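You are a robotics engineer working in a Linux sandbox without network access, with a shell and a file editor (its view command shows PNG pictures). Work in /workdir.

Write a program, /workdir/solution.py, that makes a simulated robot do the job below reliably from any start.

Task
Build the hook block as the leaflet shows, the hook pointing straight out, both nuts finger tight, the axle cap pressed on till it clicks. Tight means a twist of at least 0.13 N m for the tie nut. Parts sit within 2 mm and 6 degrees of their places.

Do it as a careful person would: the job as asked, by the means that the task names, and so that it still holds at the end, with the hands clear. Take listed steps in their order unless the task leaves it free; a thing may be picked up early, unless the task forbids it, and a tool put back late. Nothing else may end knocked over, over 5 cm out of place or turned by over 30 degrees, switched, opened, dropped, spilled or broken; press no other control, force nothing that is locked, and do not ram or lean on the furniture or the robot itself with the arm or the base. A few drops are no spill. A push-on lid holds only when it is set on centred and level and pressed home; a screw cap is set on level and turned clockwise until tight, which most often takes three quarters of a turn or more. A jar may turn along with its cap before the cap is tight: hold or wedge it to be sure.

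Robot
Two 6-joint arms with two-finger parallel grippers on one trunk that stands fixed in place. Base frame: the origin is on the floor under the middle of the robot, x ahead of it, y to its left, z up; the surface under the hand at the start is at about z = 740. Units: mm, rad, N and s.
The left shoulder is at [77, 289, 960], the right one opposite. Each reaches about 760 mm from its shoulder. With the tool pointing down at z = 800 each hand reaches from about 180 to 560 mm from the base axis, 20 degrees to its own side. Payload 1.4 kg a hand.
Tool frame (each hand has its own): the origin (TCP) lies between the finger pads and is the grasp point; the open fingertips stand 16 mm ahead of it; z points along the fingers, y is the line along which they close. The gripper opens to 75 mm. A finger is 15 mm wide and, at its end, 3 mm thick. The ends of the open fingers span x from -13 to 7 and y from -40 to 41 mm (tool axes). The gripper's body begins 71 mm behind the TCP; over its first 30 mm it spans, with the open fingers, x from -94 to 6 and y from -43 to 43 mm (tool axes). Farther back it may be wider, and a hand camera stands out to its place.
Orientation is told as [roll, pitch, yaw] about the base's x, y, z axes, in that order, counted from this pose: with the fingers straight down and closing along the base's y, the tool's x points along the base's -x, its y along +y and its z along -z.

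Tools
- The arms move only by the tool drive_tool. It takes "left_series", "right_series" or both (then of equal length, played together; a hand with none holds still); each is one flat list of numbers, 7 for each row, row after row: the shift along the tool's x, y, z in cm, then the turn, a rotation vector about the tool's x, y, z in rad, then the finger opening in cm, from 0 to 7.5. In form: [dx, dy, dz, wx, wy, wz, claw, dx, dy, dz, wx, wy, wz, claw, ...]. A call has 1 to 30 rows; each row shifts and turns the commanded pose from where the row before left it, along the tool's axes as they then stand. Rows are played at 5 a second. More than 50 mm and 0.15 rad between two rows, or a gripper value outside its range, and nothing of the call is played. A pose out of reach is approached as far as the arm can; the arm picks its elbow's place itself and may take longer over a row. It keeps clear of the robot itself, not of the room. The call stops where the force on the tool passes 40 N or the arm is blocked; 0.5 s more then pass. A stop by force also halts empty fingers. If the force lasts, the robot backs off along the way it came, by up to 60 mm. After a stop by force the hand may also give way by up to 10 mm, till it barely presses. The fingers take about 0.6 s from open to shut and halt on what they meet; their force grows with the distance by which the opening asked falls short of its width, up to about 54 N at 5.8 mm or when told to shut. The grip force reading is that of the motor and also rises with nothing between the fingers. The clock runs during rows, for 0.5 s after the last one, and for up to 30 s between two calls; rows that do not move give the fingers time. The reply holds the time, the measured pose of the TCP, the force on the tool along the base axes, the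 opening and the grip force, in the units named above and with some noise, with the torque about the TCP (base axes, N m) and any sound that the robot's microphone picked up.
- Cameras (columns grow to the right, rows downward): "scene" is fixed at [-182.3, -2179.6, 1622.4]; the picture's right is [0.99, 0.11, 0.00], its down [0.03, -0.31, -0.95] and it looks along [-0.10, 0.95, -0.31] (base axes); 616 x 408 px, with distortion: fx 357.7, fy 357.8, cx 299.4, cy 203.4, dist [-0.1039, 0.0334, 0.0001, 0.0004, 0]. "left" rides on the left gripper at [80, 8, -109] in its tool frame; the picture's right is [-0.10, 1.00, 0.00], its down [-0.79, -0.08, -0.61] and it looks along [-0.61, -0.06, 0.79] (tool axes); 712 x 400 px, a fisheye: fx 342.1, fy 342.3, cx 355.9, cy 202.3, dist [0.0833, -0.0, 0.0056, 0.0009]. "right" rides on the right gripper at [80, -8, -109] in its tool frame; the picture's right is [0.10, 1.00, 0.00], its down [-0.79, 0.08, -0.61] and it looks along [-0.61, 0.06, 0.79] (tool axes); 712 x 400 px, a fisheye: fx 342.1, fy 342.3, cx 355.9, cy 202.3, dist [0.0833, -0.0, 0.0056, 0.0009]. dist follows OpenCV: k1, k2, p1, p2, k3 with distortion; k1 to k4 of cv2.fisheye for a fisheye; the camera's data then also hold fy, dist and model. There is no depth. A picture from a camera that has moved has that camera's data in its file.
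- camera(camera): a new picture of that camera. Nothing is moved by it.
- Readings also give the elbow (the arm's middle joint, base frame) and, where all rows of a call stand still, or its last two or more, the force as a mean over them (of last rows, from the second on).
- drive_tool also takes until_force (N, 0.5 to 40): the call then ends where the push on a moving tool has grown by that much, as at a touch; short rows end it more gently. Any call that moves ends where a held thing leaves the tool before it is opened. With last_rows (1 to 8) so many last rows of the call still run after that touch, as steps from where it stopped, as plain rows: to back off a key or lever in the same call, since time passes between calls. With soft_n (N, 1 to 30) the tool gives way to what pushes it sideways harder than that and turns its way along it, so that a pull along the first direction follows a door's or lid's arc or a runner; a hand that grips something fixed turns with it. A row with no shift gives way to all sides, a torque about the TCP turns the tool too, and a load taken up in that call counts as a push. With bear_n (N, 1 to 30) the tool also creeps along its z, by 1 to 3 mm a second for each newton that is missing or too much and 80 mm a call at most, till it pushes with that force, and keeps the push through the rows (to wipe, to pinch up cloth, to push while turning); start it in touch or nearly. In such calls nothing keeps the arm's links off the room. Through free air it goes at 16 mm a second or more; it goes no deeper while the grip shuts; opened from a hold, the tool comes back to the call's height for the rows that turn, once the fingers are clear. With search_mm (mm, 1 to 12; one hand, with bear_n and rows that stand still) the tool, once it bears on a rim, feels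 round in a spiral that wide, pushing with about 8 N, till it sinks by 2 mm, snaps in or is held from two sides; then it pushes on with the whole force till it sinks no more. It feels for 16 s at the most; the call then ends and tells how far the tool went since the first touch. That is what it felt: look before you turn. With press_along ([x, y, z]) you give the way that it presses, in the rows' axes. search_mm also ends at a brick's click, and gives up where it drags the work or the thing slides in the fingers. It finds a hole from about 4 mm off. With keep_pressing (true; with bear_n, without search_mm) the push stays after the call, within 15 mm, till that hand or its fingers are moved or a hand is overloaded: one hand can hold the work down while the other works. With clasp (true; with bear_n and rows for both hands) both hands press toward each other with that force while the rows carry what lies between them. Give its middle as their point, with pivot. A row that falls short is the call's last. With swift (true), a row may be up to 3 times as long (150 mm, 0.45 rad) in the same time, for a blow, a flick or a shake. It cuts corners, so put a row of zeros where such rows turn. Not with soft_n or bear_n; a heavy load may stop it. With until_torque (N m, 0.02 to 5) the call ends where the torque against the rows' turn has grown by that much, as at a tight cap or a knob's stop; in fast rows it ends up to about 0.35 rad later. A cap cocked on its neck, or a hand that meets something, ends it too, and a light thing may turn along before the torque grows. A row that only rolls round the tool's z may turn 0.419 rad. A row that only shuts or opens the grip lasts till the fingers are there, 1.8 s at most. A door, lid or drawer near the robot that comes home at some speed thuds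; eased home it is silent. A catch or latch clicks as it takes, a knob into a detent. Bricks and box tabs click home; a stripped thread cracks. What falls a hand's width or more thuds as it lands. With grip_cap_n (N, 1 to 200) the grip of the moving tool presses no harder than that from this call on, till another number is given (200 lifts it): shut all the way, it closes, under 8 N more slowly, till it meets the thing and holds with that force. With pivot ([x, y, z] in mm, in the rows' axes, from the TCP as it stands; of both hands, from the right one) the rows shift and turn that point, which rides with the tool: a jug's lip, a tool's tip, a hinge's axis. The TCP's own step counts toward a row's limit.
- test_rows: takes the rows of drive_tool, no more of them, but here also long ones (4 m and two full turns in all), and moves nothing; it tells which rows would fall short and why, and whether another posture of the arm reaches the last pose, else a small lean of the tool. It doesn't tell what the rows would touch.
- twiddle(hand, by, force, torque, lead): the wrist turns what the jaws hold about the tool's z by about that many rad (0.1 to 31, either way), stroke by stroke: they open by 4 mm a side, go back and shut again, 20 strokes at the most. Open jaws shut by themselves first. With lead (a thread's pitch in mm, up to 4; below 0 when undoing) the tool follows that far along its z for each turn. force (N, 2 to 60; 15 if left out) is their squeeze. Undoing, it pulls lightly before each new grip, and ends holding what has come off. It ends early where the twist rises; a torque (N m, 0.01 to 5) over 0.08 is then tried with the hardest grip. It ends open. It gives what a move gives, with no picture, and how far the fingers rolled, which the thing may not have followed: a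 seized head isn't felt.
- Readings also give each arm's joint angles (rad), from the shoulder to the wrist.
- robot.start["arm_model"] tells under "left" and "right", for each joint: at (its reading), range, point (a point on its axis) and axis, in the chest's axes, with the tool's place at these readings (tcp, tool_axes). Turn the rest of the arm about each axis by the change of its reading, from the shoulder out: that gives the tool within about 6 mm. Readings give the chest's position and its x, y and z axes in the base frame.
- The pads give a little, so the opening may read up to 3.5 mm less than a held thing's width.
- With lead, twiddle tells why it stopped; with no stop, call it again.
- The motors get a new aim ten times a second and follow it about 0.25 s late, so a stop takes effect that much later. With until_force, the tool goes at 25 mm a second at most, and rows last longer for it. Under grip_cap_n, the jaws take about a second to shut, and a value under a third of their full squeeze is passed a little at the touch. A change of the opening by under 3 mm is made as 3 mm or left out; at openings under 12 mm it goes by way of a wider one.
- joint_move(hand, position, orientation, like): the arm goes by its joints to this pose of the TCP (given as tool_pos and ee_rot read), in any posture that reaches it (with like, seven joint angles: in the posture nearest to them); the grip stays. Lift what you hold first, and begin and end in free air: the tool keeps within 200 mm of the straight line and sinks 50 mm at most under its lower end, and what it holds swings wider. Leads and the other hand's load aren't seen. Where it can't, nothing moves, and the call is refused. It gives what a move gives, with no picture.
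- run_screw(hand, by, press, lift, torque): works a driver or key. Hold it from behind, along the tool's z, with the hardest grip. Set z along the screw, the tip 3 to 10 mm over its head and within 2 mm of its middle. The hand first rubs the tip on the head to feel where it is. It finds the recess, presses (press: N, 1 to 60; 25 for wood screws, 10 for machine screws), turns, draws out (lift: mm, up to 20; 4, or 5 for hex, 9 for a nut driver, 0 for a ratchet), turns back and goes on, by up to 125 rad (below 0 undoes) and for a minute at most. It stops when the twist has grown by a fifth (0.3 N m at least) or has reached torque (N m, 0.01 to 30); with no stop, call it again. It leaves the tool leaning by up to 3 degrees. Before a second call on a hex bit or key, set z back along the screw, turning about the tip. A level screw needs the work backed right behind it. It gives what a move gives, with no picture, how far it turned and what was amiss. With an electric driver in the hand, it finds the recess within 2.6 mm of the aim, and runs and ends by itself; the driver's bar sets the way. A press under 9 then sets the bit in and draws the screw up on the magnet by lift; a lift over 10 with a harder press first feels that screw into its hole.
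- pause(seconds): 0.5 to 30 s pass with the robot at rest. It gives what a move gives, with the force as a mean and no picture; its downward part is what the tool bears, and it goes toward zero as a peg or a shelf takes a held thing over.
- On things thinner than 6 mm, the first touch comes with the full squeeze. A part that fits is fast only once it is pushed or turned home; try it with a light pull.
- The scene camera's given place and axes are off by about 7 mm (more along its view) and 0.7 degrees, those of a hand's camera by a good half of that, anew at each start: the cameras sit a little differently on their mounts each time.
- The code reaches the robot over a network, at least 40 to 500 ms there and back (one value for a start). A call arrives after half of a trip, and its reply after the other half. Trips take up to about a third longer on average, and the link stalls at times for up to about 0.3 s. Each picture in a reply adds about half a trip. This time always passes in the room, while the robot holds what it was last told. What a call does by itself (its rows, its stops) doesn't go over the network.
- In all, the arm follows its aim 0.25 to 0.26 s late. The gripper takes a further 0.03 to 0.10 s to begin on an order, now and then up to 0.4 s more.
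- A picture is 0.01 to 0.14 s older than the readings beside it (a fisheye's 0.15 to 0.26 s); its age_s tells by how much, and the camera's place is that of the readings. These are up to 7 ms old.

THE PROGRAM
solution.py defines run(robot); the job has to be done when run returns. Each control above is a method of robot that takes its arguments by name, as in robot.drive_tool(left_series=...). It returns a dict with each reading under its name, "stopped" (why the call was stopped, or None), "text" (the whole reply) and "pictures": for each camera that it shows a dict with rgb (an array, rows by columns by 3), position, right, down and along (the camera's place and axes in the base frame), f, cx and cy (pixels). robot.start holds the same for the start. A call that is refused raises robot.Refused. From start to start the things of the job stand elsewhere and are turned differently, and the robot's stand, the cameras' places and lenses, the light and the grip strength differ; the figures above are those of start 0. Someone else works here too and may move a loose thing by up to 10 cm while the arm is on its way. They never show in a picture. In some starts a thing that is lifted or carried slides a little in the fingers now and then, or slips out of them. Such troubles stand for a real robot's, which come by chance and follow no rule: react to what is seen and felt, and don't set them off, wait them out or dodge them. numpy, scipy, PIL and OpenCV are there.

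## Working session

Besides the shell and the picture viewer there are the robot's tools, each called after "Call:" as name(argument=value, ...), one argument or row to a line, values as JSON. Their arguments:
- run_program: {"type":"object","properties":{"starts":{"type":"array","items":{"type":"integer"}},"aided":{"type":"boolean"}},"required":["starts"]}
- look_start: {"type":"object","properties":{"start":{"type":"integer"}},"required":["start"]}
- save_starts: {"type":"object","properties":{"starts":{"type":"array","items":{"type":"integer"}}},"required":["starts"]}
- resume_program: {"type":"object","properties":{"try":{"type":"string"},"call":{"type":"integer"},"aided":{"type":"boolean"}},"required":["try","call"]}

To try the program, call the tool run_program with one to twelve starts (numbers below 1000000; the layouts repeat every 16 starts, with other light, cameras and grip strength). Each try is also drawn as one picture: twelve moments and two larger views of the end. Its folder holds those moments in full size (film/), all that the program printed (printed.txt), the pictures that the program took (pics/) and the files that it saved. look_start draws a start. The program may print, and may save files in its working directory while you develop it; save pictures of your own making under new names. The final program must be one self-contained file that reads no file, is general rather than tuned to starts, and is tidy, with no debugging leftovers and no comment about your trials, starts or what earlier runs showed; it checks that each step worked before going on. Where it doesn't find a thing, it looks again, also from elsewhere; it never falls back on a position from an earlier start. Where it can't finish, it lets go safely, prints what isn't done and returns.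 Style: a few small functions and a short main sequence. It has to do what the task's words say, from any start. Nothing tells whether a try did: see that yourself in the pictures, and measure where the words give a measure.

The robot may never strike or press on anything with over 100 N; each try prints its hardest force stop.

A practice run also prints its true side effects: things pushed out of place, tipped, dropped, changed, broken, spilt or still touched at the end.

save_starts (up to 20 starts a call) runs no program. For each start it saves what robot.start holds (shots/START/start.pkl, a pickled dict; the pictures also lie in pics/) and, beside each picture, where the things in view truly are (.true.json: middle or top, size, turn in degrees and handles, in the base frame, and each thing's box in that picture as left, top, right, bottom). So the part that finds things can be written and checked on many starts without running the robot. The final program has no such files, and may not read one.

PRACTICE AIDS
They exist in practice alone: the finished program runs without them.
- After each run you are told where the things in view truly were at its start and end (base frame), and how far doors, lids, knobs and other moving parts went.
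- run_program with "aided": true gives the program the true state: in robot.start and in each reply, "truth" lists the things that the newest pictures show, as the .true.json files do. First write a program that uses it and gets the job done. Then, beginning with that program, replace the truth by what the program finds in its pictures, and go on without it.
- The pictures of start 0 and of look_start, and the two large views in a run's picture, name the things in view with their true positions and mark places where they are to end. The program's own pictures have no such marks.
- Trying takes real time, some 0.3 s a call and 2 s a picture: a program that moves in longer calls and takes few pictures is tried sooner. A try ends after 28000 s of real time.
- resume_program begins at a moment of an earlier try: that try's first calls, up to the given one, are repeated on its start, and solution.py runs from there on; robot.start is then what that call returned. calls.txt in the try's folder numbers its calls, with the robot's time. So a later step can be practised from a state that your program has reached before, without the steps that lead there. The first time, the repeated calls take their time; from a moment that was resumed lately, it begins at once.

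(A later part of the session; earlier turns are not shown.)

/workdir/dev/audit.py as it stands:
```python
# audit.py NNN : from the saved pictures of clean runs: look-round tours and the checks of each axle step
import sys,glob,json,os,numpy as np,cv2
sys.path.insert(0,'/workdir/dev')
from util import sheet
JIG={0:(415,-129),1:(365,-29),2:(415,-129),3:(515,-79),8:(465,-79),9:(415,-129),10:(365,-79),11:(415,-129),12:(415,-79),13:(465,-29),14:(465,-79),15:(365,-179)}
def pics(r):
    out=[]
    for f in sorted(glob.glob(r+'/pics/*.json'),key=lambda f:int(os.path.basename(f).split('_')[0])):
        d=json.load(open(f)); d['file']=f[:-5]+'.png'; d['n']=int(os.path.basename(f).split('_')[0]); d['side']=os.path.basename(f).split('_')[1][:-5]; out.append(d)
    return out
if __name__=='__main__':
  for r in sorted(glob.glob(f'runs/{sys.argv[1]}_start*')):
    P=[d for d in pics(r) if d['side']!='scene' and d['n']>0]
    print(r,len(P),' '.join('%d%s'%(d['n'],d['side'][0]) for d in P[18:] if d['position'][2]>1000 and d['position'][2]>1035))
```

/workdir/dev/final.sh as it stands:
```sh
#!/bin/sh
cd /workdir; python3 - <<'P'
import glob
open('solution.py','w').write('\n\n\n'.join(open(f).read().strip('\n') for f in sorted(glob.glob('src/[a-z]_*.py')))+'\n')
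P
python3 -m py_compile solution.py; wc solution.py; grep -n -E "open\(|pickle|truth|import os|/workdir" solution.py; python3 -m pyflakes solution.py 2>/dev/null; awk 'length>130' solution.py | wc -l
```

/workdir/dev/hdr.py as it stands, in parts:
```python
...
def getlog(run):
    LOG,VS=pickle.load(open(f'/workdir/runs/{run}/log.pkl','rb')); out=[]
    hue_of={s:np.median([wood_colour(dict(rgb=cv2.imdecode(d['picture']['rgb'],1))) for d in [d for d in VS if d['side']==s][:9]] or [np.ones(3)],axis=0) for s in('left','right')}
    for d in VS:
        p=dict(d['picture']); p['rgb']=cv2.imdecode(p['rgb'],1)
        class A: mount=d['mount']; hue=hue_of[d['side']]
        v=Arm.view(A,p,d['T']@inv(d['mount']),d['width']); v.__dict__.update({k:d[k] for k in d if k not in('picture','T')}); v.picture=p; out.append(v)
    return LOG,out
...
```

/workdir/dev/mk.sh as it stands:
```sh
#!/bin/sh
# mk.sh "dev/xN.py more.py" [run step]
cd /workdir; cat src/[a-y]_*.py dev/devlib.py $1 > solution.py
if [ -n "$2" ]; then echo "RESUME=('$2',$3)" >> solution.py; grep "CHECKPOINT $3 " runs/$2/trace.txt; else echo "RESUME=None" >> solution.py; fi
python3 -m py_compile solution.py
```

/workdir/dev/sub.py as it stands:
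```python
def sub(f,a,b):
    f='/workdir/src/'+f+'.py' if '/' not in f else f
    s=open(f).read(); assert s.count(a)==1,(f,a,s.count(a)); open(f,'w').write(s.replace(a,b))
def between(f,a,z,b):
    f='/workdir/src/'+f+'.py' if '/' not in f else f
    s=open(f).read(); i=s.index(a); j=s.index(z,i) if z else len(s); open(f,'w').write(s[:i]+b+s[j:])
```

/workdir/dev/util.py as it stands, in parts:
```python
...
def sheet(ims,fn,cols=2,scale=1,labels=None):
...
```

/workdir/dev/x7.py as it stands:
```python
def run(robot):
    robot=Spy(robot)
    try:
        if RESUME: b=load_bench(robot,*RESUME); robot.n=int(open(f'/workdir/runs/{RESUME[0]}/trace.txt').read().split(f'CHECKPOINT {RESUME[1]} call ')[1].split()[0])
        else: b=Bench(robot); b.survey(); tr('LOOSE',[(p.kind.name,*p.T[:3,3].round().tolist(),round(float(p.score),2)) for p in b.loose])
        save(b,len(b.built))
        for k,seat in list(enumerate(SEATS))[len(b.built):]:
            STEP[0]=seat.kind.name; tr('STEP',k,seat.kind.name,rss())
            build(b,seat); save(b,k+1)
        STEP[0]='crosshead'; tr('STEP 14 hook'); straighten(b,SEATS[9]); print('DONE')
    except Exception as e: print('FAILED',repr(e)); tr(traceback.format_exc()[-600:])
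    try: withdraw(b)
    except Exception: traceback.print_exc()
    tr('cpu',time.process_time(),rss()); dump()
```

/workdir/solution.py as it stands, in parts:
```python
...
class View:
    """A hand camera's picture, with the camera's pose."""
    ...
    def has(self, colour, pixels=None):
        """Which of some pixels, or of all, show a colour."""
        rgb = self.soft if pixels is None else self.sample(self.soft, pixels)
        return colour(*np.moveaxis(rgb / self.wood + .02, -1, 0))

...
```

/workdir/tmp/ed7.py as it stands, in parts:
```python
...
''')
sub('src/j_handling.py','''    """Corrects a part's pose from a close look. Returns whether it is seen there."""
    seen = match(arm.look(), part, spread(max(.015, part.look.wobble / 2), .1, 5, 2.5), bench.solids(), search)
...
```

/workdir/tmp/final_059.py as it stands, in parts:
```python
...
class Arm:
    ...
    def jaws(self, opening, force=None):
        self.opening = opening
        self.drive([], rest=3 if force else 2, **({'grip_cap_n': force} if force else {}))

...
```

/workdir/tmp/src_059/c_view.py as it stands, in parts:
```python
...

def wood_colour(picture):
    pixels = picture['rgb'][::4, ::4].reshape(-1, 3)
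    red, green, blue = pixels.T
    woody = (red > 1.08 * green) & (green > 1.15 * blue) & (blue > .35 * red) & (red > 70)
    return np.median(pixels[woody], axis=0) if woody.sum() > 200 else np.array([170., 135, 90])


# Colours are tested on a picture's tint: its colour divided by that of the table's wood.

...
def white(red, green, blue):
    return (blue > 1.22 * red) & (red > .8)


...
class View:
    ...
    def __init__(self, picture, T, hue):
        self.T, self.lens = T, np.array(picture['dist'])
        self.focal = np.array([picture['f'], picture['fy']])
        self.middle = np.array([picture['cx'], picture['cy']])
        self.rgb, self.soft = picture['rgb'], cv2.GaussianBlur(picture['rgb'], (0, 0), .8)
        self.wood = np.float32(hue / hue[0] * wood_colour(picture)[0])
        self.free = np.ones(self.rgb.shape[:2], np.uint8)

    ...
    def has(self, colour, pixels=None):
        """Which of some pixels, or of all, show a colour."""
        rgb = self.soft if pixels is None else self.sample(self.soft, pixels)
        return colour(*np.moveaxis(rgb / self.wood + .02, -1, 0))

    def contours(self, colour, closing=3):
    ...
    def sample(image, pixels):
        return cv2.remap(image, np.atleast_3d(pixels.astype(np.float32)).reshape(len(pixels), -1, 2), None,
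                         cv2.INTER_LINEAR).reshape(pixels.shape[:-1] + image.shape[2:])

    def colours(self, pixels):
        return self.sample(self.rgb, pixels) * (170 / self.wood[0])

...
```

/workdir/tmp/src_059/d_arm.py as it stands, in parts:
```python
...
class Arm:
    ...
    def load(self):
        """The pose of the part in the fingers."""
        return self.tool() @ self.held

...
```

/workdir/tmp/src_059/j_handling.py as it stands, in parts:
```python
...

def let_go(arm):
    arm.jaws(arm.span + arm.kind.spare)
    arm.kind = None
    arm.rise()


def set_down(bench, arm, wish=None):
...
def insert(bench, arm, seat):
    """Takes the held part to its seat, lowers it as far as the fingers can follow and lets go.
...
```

View /workdir/tmp/a.png

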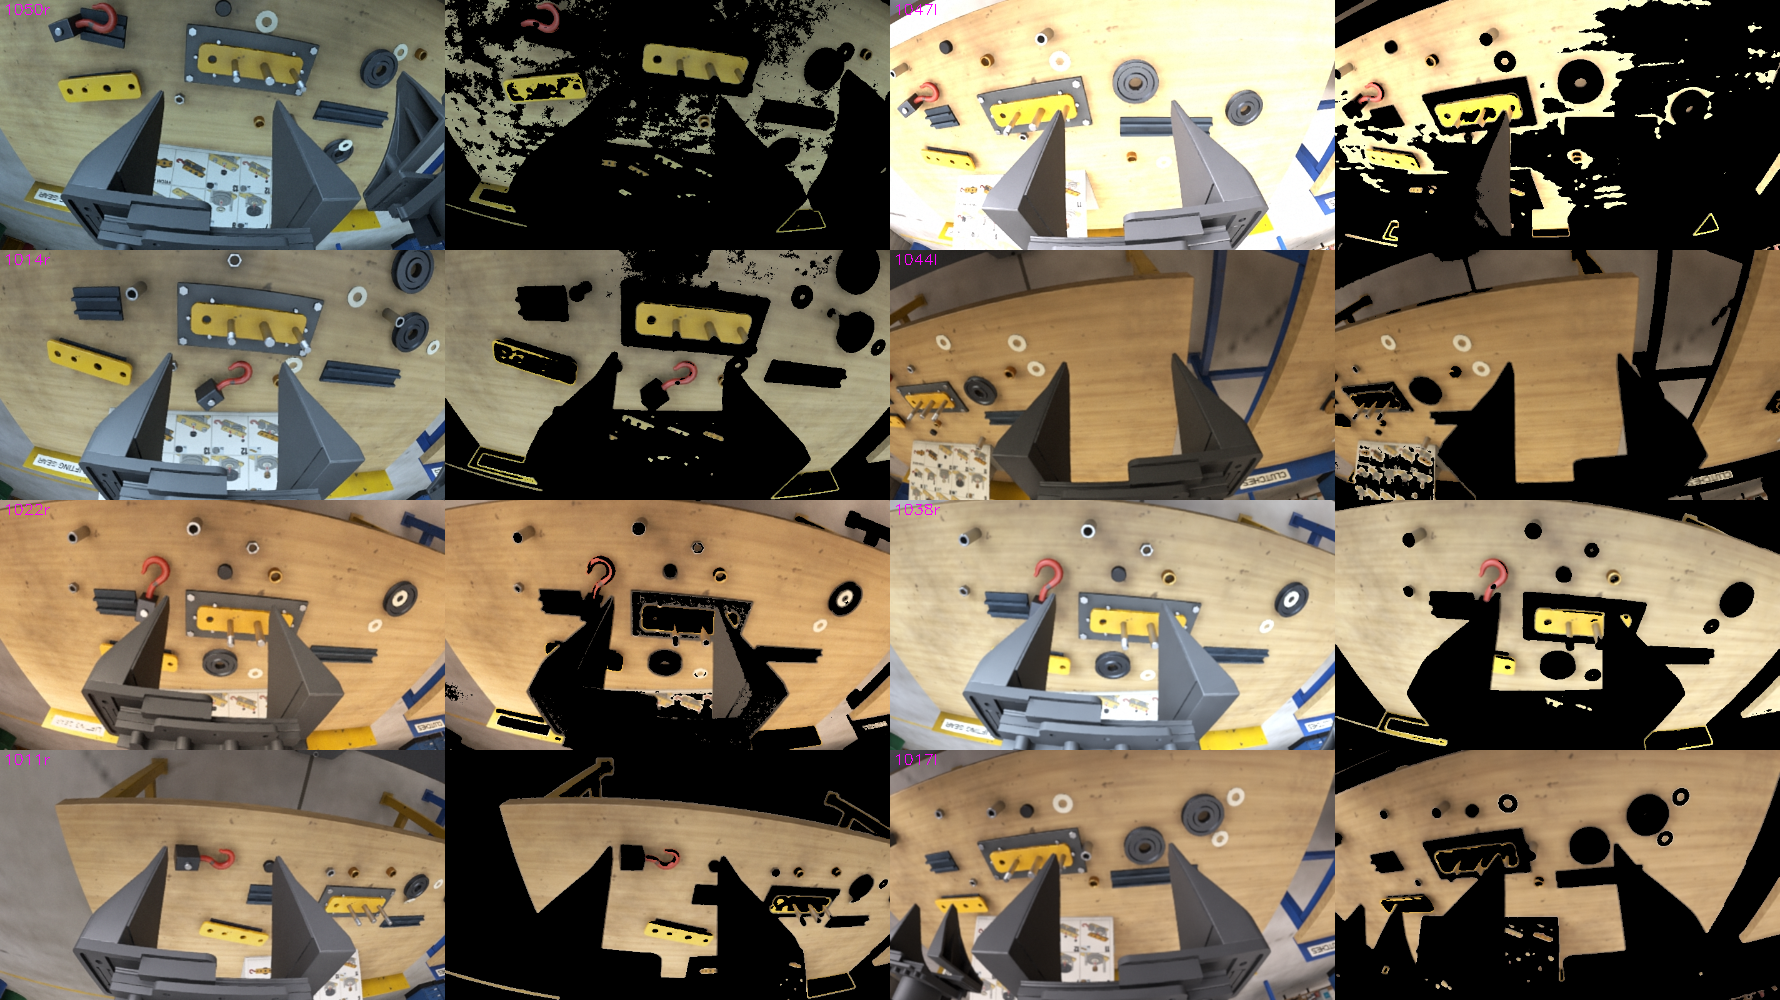

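```bash
cd /workdir && cat > tmp/w4.py <<'E'
exec(open('/workdir/dev/hdr.py').read())
import audit
def wood_old(picture):
    pixels = picture['rgb'][::4, ::4].reshape(-1, 3)
    red, green, blue = pixels.T
    woody = (red > 1.08 * green) & (green > 1.15 * blue) & (blue > .35 * red) & (red > 70)
    return np.median(pixels[woody], axis=0) if woody.sum() > 200 else np.array([170., 135, 90])
def lit_pixels(picture):
    pixels = cv2.blur(picture['rgb'], (3, 3))[::4, ::4].reshape(-1, 3)
    return pixels[(pixels[:, 2] > 42) & (pixels[:, 2] < 245)]
def woody(pixels, hue):
    return pixels[abs(pixels / np.minimum(255, pixels[:, 2:] * hue) - 1).max(1) < .17]
def wood_hue(pictures):
    pixels = np.vstack([lit_pixels(p) for p in pictures])
    pixels = pixels[pixels.max(1) < 250]
    hue = np.percentile(pixels / pixels[:, 2:], 70, axis=0)
    wood = woody(pixels, hue)
    return np.median(wood / wood[:, 2:], axis=0), hue
if __name__=='__main__':
  for r in sorted(glob.glob('runs/059_start*')):
    P=audit.pics(r); s=r[5:]
    for side in('right','left'):
        Q=[dict(rgb=cv2.imread(d['file'])[:,:,::-1].copy(),n=d['n']) for d in P if d['side']==side and d['n']>0]
        old=np.median([wood_old(p) for p in Q[:6]],0); hue,h0=wood_hue(Q[:6])
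        ratio=[];cnt=[];hv=[]
        for p in Q:
            w=woody(lit_pixels(p),hue); cnt.append(len(w)); ratio.append(np.median(w[:,2])*hue[0]/wood_old(p)[0]); o=wood_old(p); hv.append(o[0]/o[2]/hue[0])
        s+=' | old %s new %s first %s ratio %s n>=%d hue %s'%((old/old[2])[:2],hue[:2],h0[:2],np.percentile(ratio,[0,50,100]),min(cnt),np.percentile(hv,[0,50,100]))
    print(s)
E
python3 tmp/w4.py
```

```text
059_start272 | old [1.43 1.26] new [1.43 1.26] first [1.43 1.26] ratio [0.93 1.   1.07] n>=6121 hue [0.96 1.02 1.13] | old [1.68 1.38] new [1.67 1.37] first [1.67 1.37] ratio [0.97 1.01 1.04] n>=7223 hue [0.98 1.   1.04]
059_start273 | old [1.49 1.3 ] new [1.48 1.31] first [1.48 1.31] ratio [0.93 0.98 1.03] n>=5595 hue [0.99 1.04 1.11] | old [1.6  1.36] new [1.58 1.36] first [1.58 1.36] ratio [0.97 1.   1.03] n>=5575 hue [0.98 1.01 1.04]
059_start274 | old [1.51 1.3 ] new [1.49 1.28] first [1.5  1.28] ratio [0.96 1.   1.05] n>=6232 hue [0.96 1.01 1.08] | old [1.49 1.3 ] new [1.49 1.29] first [1.49 1.29] ratio [0.97 1.   1.03] n>=6677 hue [0.99 1.01 1.03]
059_start275 | old [1.47 1.31] new [1.46 1.3 ] first [1.45 1.3 ] ratio [0.96 1.   1.06] n>=3762 hue [0.95 1.01 1.05] | old [1.52 1.34] new [1.52 1.33] first [1.52 1.33] ratio [0.95 1.   1.05] n>=6107 hue [0.97 1.01 1.06]
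059_start276 | old [1.8 1.5] new [1.79 1.5 ] first [1.79 1.5 ] ratio [0.96 1.01 1.03] n>=3057 hue [0.97 1.   1.04] | old [1.83 1.49] new [1.84 1.51] first [1.84 1.51] ratio [0.93 0.98 1.02] n>=5166 hue [0.96 1.02 1.08]
059_start277 | old [1.73 1.41] new [1.74 1.4 ] first [1.72 1.39] ratio [0.95 1.03 1.18] n>=6051 hue [0.94 1.   1.08] | old [1.75 1.42] new [1.73 1.41] first [1.73 1.41] ratio [0.94 1.   1.06] n>=5273 hue [0.99 1.02 1.07]
059_start278 | old [1.54 1.3 ] new [1.52 1.29] first [1.53 1.29] ratio [0.92 1.   1.04] n>=5030 hue [0.98 1.02 1.2 ] | old [1.48 1.28] new [1.46 1.27] first [1.46 1.27] ratio [0.93 0.99 1.02] n>=4398 hue [0.99 1.01 1.09]
059_start279 | old [1.96 1.65] new [1.31 1.29] first [1.31 1.29] ratio [0.82 1.12 1.62] n>=6386 hue [1.3  1.48 1.88] | old [1.65 1.42] new [1.64 1.42] first [1.64 1.42] ratio [0.97 1.   1.03] n>=6450 hue [0.99 1.01 1.05]
059_start280 | old [1.62 1.36] new [1.6  1.36] first [1.6  1.36] ratio [0.97 1.01 1.04] n>=3189 hue [0.97 1.01 1.05] | old [1.7  1.39] new [1.69 1.38] first [1.69 1.38] ratio [0.92 0.99 1.07] n>=4315 hue [0.97 1.01 1.1 ]
059_start281 | old [1.57 1.34] new [1.55 1.32] first [1.56 1.33] ratio [0.92 1.   1.05] n>=7002 hue [0.98 1.02 1.1 ] | old [1.68 1.39] new [1.66 1.38] first [1.66 1.38] ratio [0.97 1.   1.06] n>=6137 hue [0.99 1.02 1.03]
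059_start285 | old [1.71 1.42] new [1.72 1.41] first [1.72 1.41] ratio [0.96 1.03 1.08] n>=4910 hue [0.98 1.   1.09] | old [1.74 1.42] new [1.72 1.42] first [1.72 1.42] ratio [0.93 1.02 1.06] n>=6815 hue [0.97 0.99 1.08]
059_start287 | old [1.65 1.38] new [1.64 1.37] first [1.64 1.38] ratio [0.92 1.   1.07] n>=6787 hue [0.96 1.01 1.09] | old [1.62 1.36] new [1.63 1.37] first [1.64 1.37] ratio [0.93 1.01 1.16] n>=6545 hue [0.93 1.01 1.09]
```

```bash
cd /workdir && cat > tmp/w5.py <<'E'
__name__='x'; exec(open('/workdir/tmp/w4.py').read())
for n in '1050r 1047l 1047r 1014r 1044l 1022r 1038r 1011r 1017l'.split():
    p=pickle.load(open(f'shots/{n[:-1]}/start.pkl','rb'))['pictures']['left' if n[-1]=='l' else 'right']
    h,h0=wood_hue([p]); print(n,h,h0,np.median(woody(lit_pixels(p),h0)[:,2])*h0)
for r in sorted(glob.glob('runs/059_start*'))[::2]:
    P=audit.pics(r); s=r[5:]
    Q=[cv2.imread(d['file'])[:,:,::-1].copy() for d in P if d['side']=='left' and d['n']>0][:6]
    red=np.median([wood_old(dict(rgb=q))[0] for q in Q])
    for level in 90,180,270,310,350:
        h,h0=wood_hue([dict(rgb=np.uint8((q*(level/red)).clip(0,255))) for q in Q]); s+=' | %s %s'%(h[:2],h0[:2])
    print(s)
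E
python3 tmp/w5.py
```

```text
1050r [1.19 1.21 1.  ] [1.18 1.21 1.  ] [126.65 129.58 107.  ]
1047l [0.98 0.97 1.  ] [1.12 1.06 1.  ] [239.93 227.45 215.  ]
1047r [1.66 1.38 1.  ] [1.67 1.39 1.  ] [193.33 160.76 116.  ]
1014r [1.3  1.23 1.  ] [1.3  1.24 1.  ] [143.36 136.   110.  ]
1044l [2.03 1.58 1.  ] [2.02 1.57 1.  ] [161.78 125.98  80.  ]
1022r [1.96 1.51 1.  ] [1.97 1.52 1.  ] [199.   153.34 101.  ]
1038r [1.35 1.23 1.  ] [1.35 1.23 1.  ] [209.34 190.77 155.  ]
1011r [1.59 1.34 1.  ] [1.55 1.32 1.  ] [177.23 150.8  114.  ]
1017l [1.67 1.36 1.  ] [1.67 1.37 1.  ] [182.31 148.81 109.  ]
059_start272 | [1.67 1.37] [1.67 1.37] | [1.67 1.37] [1.67 1.37] | [1.61 1.31] [1.48 1.25] | [1.15 1.05] [1.22 1.08] | [1.06 1.01] [1.18 1.07]
059_start274 | [1.5  1.29] [1.5 1.3] | [1.5  1.29] [1.49 1.29] | [1.06 1.02] [1.18 1.08] | [0.98 0.97] [1.06 1.01] | [0.93 0.94] [1.04 1.  ]
059_start276 | [1.84 1.52] [1.85 1.53] | [1.85 1.52] [1.85 1.52] | [1.26 1.16] [1.46 1.27] | [1.17 1.11] [1.26 1.16] | [1.16 1.11] [1.25 1.15]
059_start278 | [1.47 1.28] [1.47 1.28] | [1.46 1.27] [1.46 1.27] | [1.37 1.21] [1.25 1.14] | [0.87 0.91] [0.97 0.97] | [0.86 0.91] [0.96 0.96]
059_start280 | [1.7  1.38] [1.7  1.39] | [1.7  1.38] [1.69 1.38] | [1.68 1.35] [1.51 1.25] | [1.06 1.  ] [1.15 1.05] | [1.05 0.99] [1.15 1.04]
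059_start285 | [1.73 1.43] [1.74 1.43] | [1.72 1.42] [1.72 1.42] | [1.16 1.07] [1.28 1.13] | [1.1  1.05] [1.23 1.1 ] | [1.09 1.04] [1.22 1.1 ]
```

```bash
cd /workdir && cat > tmp/w6.py <<'E'
__name__='x'; exec(open('/workdir/tmp/w4.py').read())
def with_hue(rgb, hue, tolerance):
    pixels = rgb[(rgb[..., 2] > 42) & (rgb[..., 2] < 245)]
    return pixels[abs(pixels / np.minimum(255, pixels[:, 2:] * hue) - 1).max(1) < tolerance]
def wood_hue(pictures):
    rgb = np.vstack([cv2.blur(picture['rgb'], (3, 3))[::10, ::10] for picture in pictures])
    hues = (np.array([red * green, green, 1]) for red in np.arange(.9, 1.45, .02) for green in np.arange(1.14, 1.7, .02))
    return max(hues, key=lambda hue: len(with_hue(rgb, hue, .04)))
for n in '1050r 1047l 1047r 1014r 1044l 1022r 1038r 1011r 1017l'.split():
    p=pickle.load(open(f'shots/{n[:-1]}/start.pkl','rb'))['pictures']['left' if n[-1]=='l' else 'right']
    h=wood_hue([p]); print(n,h,np.median(with_hue(p['rgb'],h,.17)[:,2])*h)
for r in sorted(glob.glob('runs/059_start*'))[1::2]:
    P=audit.pics(r); s=r[5:]
    Q=[cv2.imread(d['file'])[:,:,::-1].copy() for d in P if d['side']=='right' and d['n']>0][:6]
    o=np.median([wood_old(dict(rgb=q)) for q in Q],0); red=o[0]; s+=' old %s'%(o/o[2])[:2]
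    for level in 90,180,270,310,350:
        t=time.time(); h=wood_hue([dict(rgb=np.uint8((q*(level/red)).clip(0,255))) for q in Q]); s+=' | %s'%(h[:2])
    print(s,round(time.time()-t,1))
E
python3 tmp/w6.py; grep -n "hue\|wood" src/*.py dev/x7.py dev/devlib.py | grep -v "^src/c_view" | cut -c1-170
```

```text
1050r [1.2  1.22 1.  ] [129.12 131.76 108.  ]
1047l [1.63 1.34 1.  ] [346.58 284.08 212.  ]
1047r [1.66 1.38 1.  ] [192.1  160.08 116.  ]
1014r [1.29 1.22 1.  ] [142.25 134.2  110.  ]
1044l [2.02 1.58 1.  ] [161.79 126.4   80.  ]
1022r [1.98 1.52 1.  ] [199.58 153.52 101.  ]
1038r [1.34 1.22 1.  ] [208.01 189.1  155.  ]
1011r [1.58 1.34 1.  ] [180.26 152.76 114.  ]
1017l [1.69 1.36 1.  ] [183.82 148.24 109.  ]
059_start273 old [1.49 1.3 ] | [1.48 1.3 ] | [1.48 1.3 ] | [1.48 1.3 ] | [1.48 1.28] | [1.51 1.3 ] 0.8
059_start275 old [1.47 1.31] | [1.46 1.3 ] | [1.46 1.3 ] | [1.48 1.3 ] | [1.46 1.3 ] | [2.04 1.7 ] 0.7
059_start277 old [1.73 1.41] | [1.74 1.4 ] | [1.74 1.4 ] | [1.79 1.4 ] | [1.79 1.4 ] | [1.79 1.42] 0.8
059_start279 old [1.96 1.65] | [1.31 1.28] | [1.33 1.3 ] | [1.4  1.32] | [1.84 1.7 ] | [1.8 1.7] 0.3
059_start281 old [1.57 1.34] | [1.56 1.32] | [1.56 1.32] | [1.61 1.34] | [1.63 1.34] | [1.66 1.34] 0.9
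059_start287 old [1.65 1.38] | [1.66 1.38] | [1.66 1.38] | [1.71 1.38] | [1.74 1.38] | [1.76 1.4 ] 0.9
src/d_arm.py:31:        self.hue, self.opening, self.failed, self.clicked = np.ones(3), OPEN, [], False
src/d_arm.py:117:            view = View(picture, DOWN @ self.mount, self.hue)
src/d_arm.py:126:        view = View(picture, tool @ self.mount, self.hue)
src/e_survey.py:41:        arm.hue = np.median([wood_colour(picture) for picture, _, _ in shots], axis=0)
dev/devlib.py:53:        a=Arm.__new__(Arm); a.failed=[]; a.clicked=False; a.kind=None; a.hue=np.array([180.,150,113]); a.__dict__.update(s); a.robot=robot; a.reply=robot
```

```bash
cd /workdir && cat > tmp/ed19.py <<'E'
import sys; sys.path.insert(0,'/workdir/dev')
from sub import sub
s=open('src/c_view.py').read()
a=s.index('def wood_colour'); b=s.index('# Colours are tested')
s=s[:a]+'''def with_hue(rgb, hue, tolerance):
    """The pixels that have a hue, which is a colour divided by its blue, as far as glare lets it show."""
    pixels = rgb[(rgb[..., 2] > 42) & (rgb[..., 2] < 245)]
    return pixels[abs(pixels / np.minimum(255, pixels[:, 2:] * hue) - 1).max(1) < tolerance]


def wood_hue(pictures):
    """The hue of the table's wood as a camera shows it: the commonest warm one."""
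    rgb = np.vstack([cv2.blur(picture['rgb'], (3, 3))[::10, ::10] for picture in pictures])
    hues = (np.array([red * green, green, 1]) for red in np.arange(.9, 1.45, .02) for green in np.arange(1.14, 1.7, .02))
    return max(hues, key=lambda hue: len(with_hue(rgb, hue, .04)))


'''+s[b:]
open('src/c_view.py','w').write(s)
sub('src/c_view.py',"self.wood = np.float32(hue / hue[0] * wood_colour(picture)[0])","self.wood = np.float32(hue * np.median([110, *with_hue(self.soft[::4, ::4], hue, .17)[:, 2]]))")
sub('src/c_view.py','''        """Which of some pixels, or of all, show a colour."""
        rgb = self.soft if pixels is None else self.sample(self.soft, pixels)
        return colour(*np.moveaxis(rgb / self.wood + .02, -1, 0))
''','''        """Which of some pixels, or of all, show a colour. What glare cuts off may be as bright as the wood."""
        rgb = self.soft if pixels is None else self.sample(self.soft, pixels)
        tint = rgb / self.wood
        tint = np.maximum(tint, (rgb > 250) * tint.max(-1, keepdims=True).clip(0, 1))
        return colour(*np.moveaxis(tint + .02, -1, 0))
''')
sub('src/c_view.py',"(170 / self.wood[0])","(170 / self.wood[0].clip(0, 255))")
sub('src/e_survey.py',"np.median([wood_colour(picture) for picture, _, _ in shots], axis=0)","wood_hue([picture for picture, _, _ in shots])")
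sub('src/j_handling.py','''def let_go(arm):
    arm.jaws(arm.span + arm.kind.spare)
''','''def let_go(arm):
    """Opens the fingers and lifts the hand. Fingers that have both got into a hole are drawn out shut."""
    arm.jaws(arm.span + arm.kind.spare)
    if arm.width < 15:
        arm.jaws(0)
''')
s=open('dev/hdr.py').read()
s=s.replace("np.median([wood_colour(dict(rgb=cv2.imdecode(d['picture']['rgb'],1))) for d in [d for d in VS if d['side']==s][:9]] or [np.ones(3)],axis=0)","wood_hue([dict(rgb=cv2.imdecode(d['picture']['rgb'],1)) for d in ([d for d in VS if d['side']==s] or VS)[:6]])")
open('dev/hdr.py','w').write(s)
E
python3 tmp/ed19.py; cat dev/x7.py dev/notight.py dev/inject.py | cut -c1-260; sed -n 70,200p dev/devlib.py | cut -c1-220
```

```text
def run(robot):
    robot=Spy(robot)
    try:
        if RESUME: b=load_bench(robot,*RESUME); robot.n=int(open(f'/workdir/runs/{RESUME[0]}/trace.txt').read().split(f'CHECKPOINT {RESUME[1]} call ')[1].split()[0])
        else: b=Bench(robot); b.survey(); tr('LOOSE',[(p.kind.name,*p.T[:3,3].round().tolist(),round(float(p.score),2)) for p in b.loose])
        save(b,len(b.built))
        for k,seat in list(enumerate(SEATS))[len(b.built):]:
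            STEP[0]=seat.kind.name; tr('STEP',k,seat.kind.name,rss())
            build(b,seat); save(b,k+1)
        STEP[0]='crosshead'; tr('STEP 14 hook'); straighten(b,SEATS[9]); print('DONE')
    except Exception as e: print('FAILED',repr(e)); tr(traceback.format_exc()[-600:])
    try: withdraw(b)
    except Exception: traceback.print_exc()
    tr('cpu',time.process_time(),rss()); dump()
def tighten(bench,nut): pass
# dev: drops parts on purpose
INJ=dict(left=None,rng=None,bench=None)
ODDS={'washer':.25,'bush':.4,'sheave':.35,'spacer':.5,'crosshead':.6,'drilled cheek':.6,'nut':.5,'axle cap':.7}
def scene(robot):
    return [(t['name'],tuple(t['centre']),t['tilt'],t['yaw']) for t in robot.camera(camera='scene')['truth']]
_build=build
def build(bench,seat):
    r=bench.busy.robot
    if INJ['rng'] is None: INJ['rng']=np.random.default_rng([int(abs(x)*10) for x in r.start['left_tool_pos']]+[SEED])
    INJ['left']=int(INJ['rng'].integers(8,55)) if INJ['rng'].random()<ODDS[seat.kind.name] else None
    try: _build(bench,seat)
    except Trouble as e:
        print('FAILED',seat.kind.name,e); tr('EVENT GAVE UP'); INJ['left']=None; INJ['fails']=INJ.get('fails',0)+1
        if INJ['fails']>1 or seat.kind in (WASHER,BUSH,SHEAVE) and seat.z<50: raise
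        withdraw(bench); bench.built.append(Part(seat.kind,seat.pose()))
_drive=Arm.drive
def _d(self,goals,pace=32,rest=2,**options):
    if INJ['left'] is None or self.kind is None or not self.holds() or options or not len(goals): return _drive(self,goals,pace,rest,**options)
    real=self.robot; key=self.side+'_series'; arm=self
    class R:
        def __getattr__(s,n): return getattr(real,n)
        def drive_tool(s,**kw):
            rows=np.reshape(kw[key],(-1,7)).copy()
            if INJ['left'] is None or INJ['left']>=len(rows):
                if INJ['left'] is not None: INJ['left']-=len(rows)
                return real.drive_tool(**kw)
            k=INJ['left']; INJ['left']=None; before=scene(real); rows=rows[:k+2]; rows[k:,6]=min(7.5,arm.span/10+.8)
            rep=real.drive_tool(**{key:rows.ravel().tolist()}); rep=dict(real.drive_tool(**{key:[0.]*21}),stopped='the held thing left the tool (injected)')
            arm.take(rep); real.pause(seconds=2); after=scene(real); truths(real,arm.kind); J=JIG[0] if JIG[0] is not None else 0
            new=[t for t in after if not any(t[0]==u[0] and norm(np.subtract(t[1],u[1]))<3 for u in before)]
            tr('EVENT DROP',arm.kind.name,'from',arm.load()[:3,3].round().astype(int).tolist(),'->',[(t[0].split()[-1],*(np.array(t[1])-J).round().astype(int).tolist(),'t%d'%t[2]) for t in new])
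            return rep
    self.robot=R()
    try: return _drive(self,goals,pace,rest,**options)
    finally: self.robot=real
Arm.drive=_d
SEED=1
def nearest_truth(robot,kind,T):
    c=carry(T,(-1.8,-40,28) if kind is CROSSHEAD else (0,0,kind.bodies[0][4]/2)); L=truths(robot,kind)
    if not L: return ''
    p,tilt,yaw=min(L,key=lambda t:norm(t[0]-c)); return 'true-est %s tilt %d/%.0f'%((p-c).round(1),tilt,np.degrees(np.arccos(T[2,2].clip(-1,1))))
for name in('shift','press','jaws','stir'): wrap(Arm,name,lambda r,a,*x,name=name,**k:st(a,name+str(np.round(x[0],1))))
wrap(Arm,'learn',lambda r,a,v,*x:setattr(v.rec,'T',v.T) or STEP[0] and setattr(a,'last','jig %.2f %s'%(r,gap(v.T0,v.T)[3:].round(1))))
wrap(G,'plan',lambda m,b,s:tr(' plan',m.arm.side,'%.1f'%m.cost,'at',m.part.T[:3,3].round(),'tilts %.2f %.2f'%(np.arccos(-(m.part.T@m.reach)[2,2].clip(-1,1)),np.arccos(-(m.goal@m.part.kind.grips[m.grip])[2,2].clip(-1,1)))
wrap(G,'locate',lambda r,b,a,p,s:(setattr(VIEWS[-1],'item',(KINDS.index(p.kind),p.T)),tr('  locate #%d'%a.robot.n,p.T[:3,3].round(1),nearest_truth(a.robot,p.kind,p.T))))
def _watched(ok,b,a,*x):
    T=a.load(); VIEWS[-1].item=(KINDS.index(a.kind),T); VIEWS[-1].tag=sys._getframe(2).f_code.co_name+' '+STEP[0]; slid=a.taken is not a.__dict__.get('was'); a.was=a.taken
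    tr('  watch #%d'%a.robot.n,a.__dict__.pop('last',''),'at',T[:3,3].round(1),'lean',(T[:2,2]*57.3).round(1),'moved',(gap(a.first,a.held)*DEG).round().astype(int),'SLID' if slid else '','' if ok else 'UNSEEN',nearest_tr
wrap(G,'watch',_watched)
def _took(r,b,m):
    a=m.arm; a.was=a.first=a.taken; v=VIEWS[-1]; T=v.tool@a.held; v.item=(KINDS.index(a.kind),T); v.grip=a.grip; v.held=a.held
    tr('  took #%d %.2f'%(v.n,a.match),'off',(gap(inv(a.grip),a.held)*DEG).round(1),'w',a.width,nearest_truth(a.robot,a.kind,T))
wrap(G,'take',_took)
wrap(G,'inspect',lambda p,b,s:(setattr(VIEWS[-1],'item',(KINDS.index(p.kind),p.T)),tr('  inspect #%d %.2f'%(b.busy.robot.n,p.score),(p.T[:3,3]-s.pose()[:3,3]).round(1),'lean',(p.T[:2,2]*57.3).round(1),'yaw %.1f'%(rotvec(
wrap(G,'straddle',lambda r,b,a,n,reach,lead:tr('  straddle #%d'%a.robot.n,'short',(r*DEG).round(1),'miss',(gap(a.tool(),n.T@reach)*DEG).round(1),a.__dict__.pop('last',''),a.reply['time']))
wrap(G,'twist',lambda r,a,n,ang,pace:(setattr(VIEWS[-1],'item',(6,n.T@spin(r))),tr('  twist #%d %.2f/%.2f z %.1f'%(a.robot.n,r,ang,n.T[2,3]),a.side,'tilt %.2f'%np.arccos(-a.tool()[2,2].clip(-1,1)),'q6 %.2f'%a.q[5],a.repl
wrap(Bench,'notice',lambda r,b,V,lost=None:STEP[0] and tr('  notice',len(V),[(*p.T[:3,3].round().tolist(),round(float(p.score),2),nearest_truth(b.busy.robot,p.kind,p.T)) for p in b.loose if p.kind.name==STEP[0]]))
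def _ti(self,*a): Exception.__init__(self,*a); tr('TROUBLE',*a)
Trouble.__init__=_ti
```

```bash
cd /workdir && sh dev/mk.sh "dev/x7.py dev/notight.py"; cat > tmp/w7.py <<'E'
exec(open('/workdir/dev/hdr.py').read())
ims=[];L=[]
for n in '1050r 1047l 1014r 1044l 1022r 1038r'.split():
    p=pickle.load(open(f'shots/{n[:-1]}/start.pkl','rb'))['pictures']['left' if n[-1]=='l' else 'right']
    t=time.time(); v=View(p,np.eye(4),wood_hue([p])); o=np.zeros_like(v.rgb)
    for c,col in (bare,(110,90,60)),(grey,(0,150,150)),(white,(255,255,255)),(charcoal,(0,0,200)),(bronze,(255,0,255)),(yellow,(255,255,0)),(scarlet,(255,0,0)): o[v.has(c)]=col
    ims+=[cv2.resize(o,(534,300))]; L+=[n]
t=time.time(); v=View(p,np.eye(4),v.wood/v.wood[2]); print(time.time()-t); t=time.time(); v.has(bare); print(time.time()-t)
sheet(ims,'tmp/a.png',3,labels=L)
E
python3 tmp/w7.py
```

```text
0.0042111873626708984
0.019279003143310547
```

View /workdir/tmp/a.png

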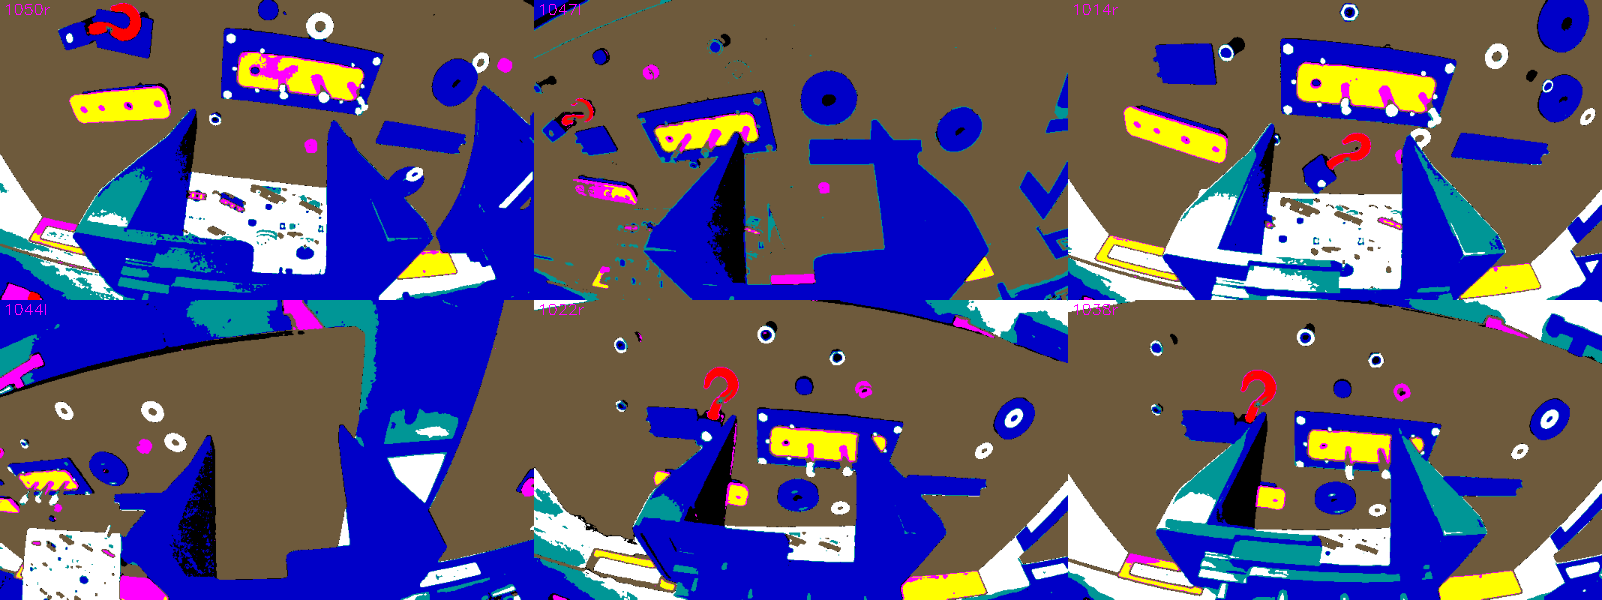

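```bash
cd /workdir && python3 - <<'E'
import sys; sys.path.insert(0,'/workdir/dev')
from sub import sub
sub('src/c_view.py',"(rgb > 250) * tint.max(-1, keepdims=True).clip(0, 1))","(rgb > 250) * tint.max(-1, keepdims=True).clip(0, 1) * (1, 1, 1.3))")
sub('src/c_view.py',"What glare cuts off may be as bright as the wood.","What glare cuts off is made up to wood, or to white.")
E
python3 tmp/w7.py; sh dev/mk.sh "dev/x7.py dev/notight.py"
```

```text
0.004027843475341797
0.02322244644165039
```

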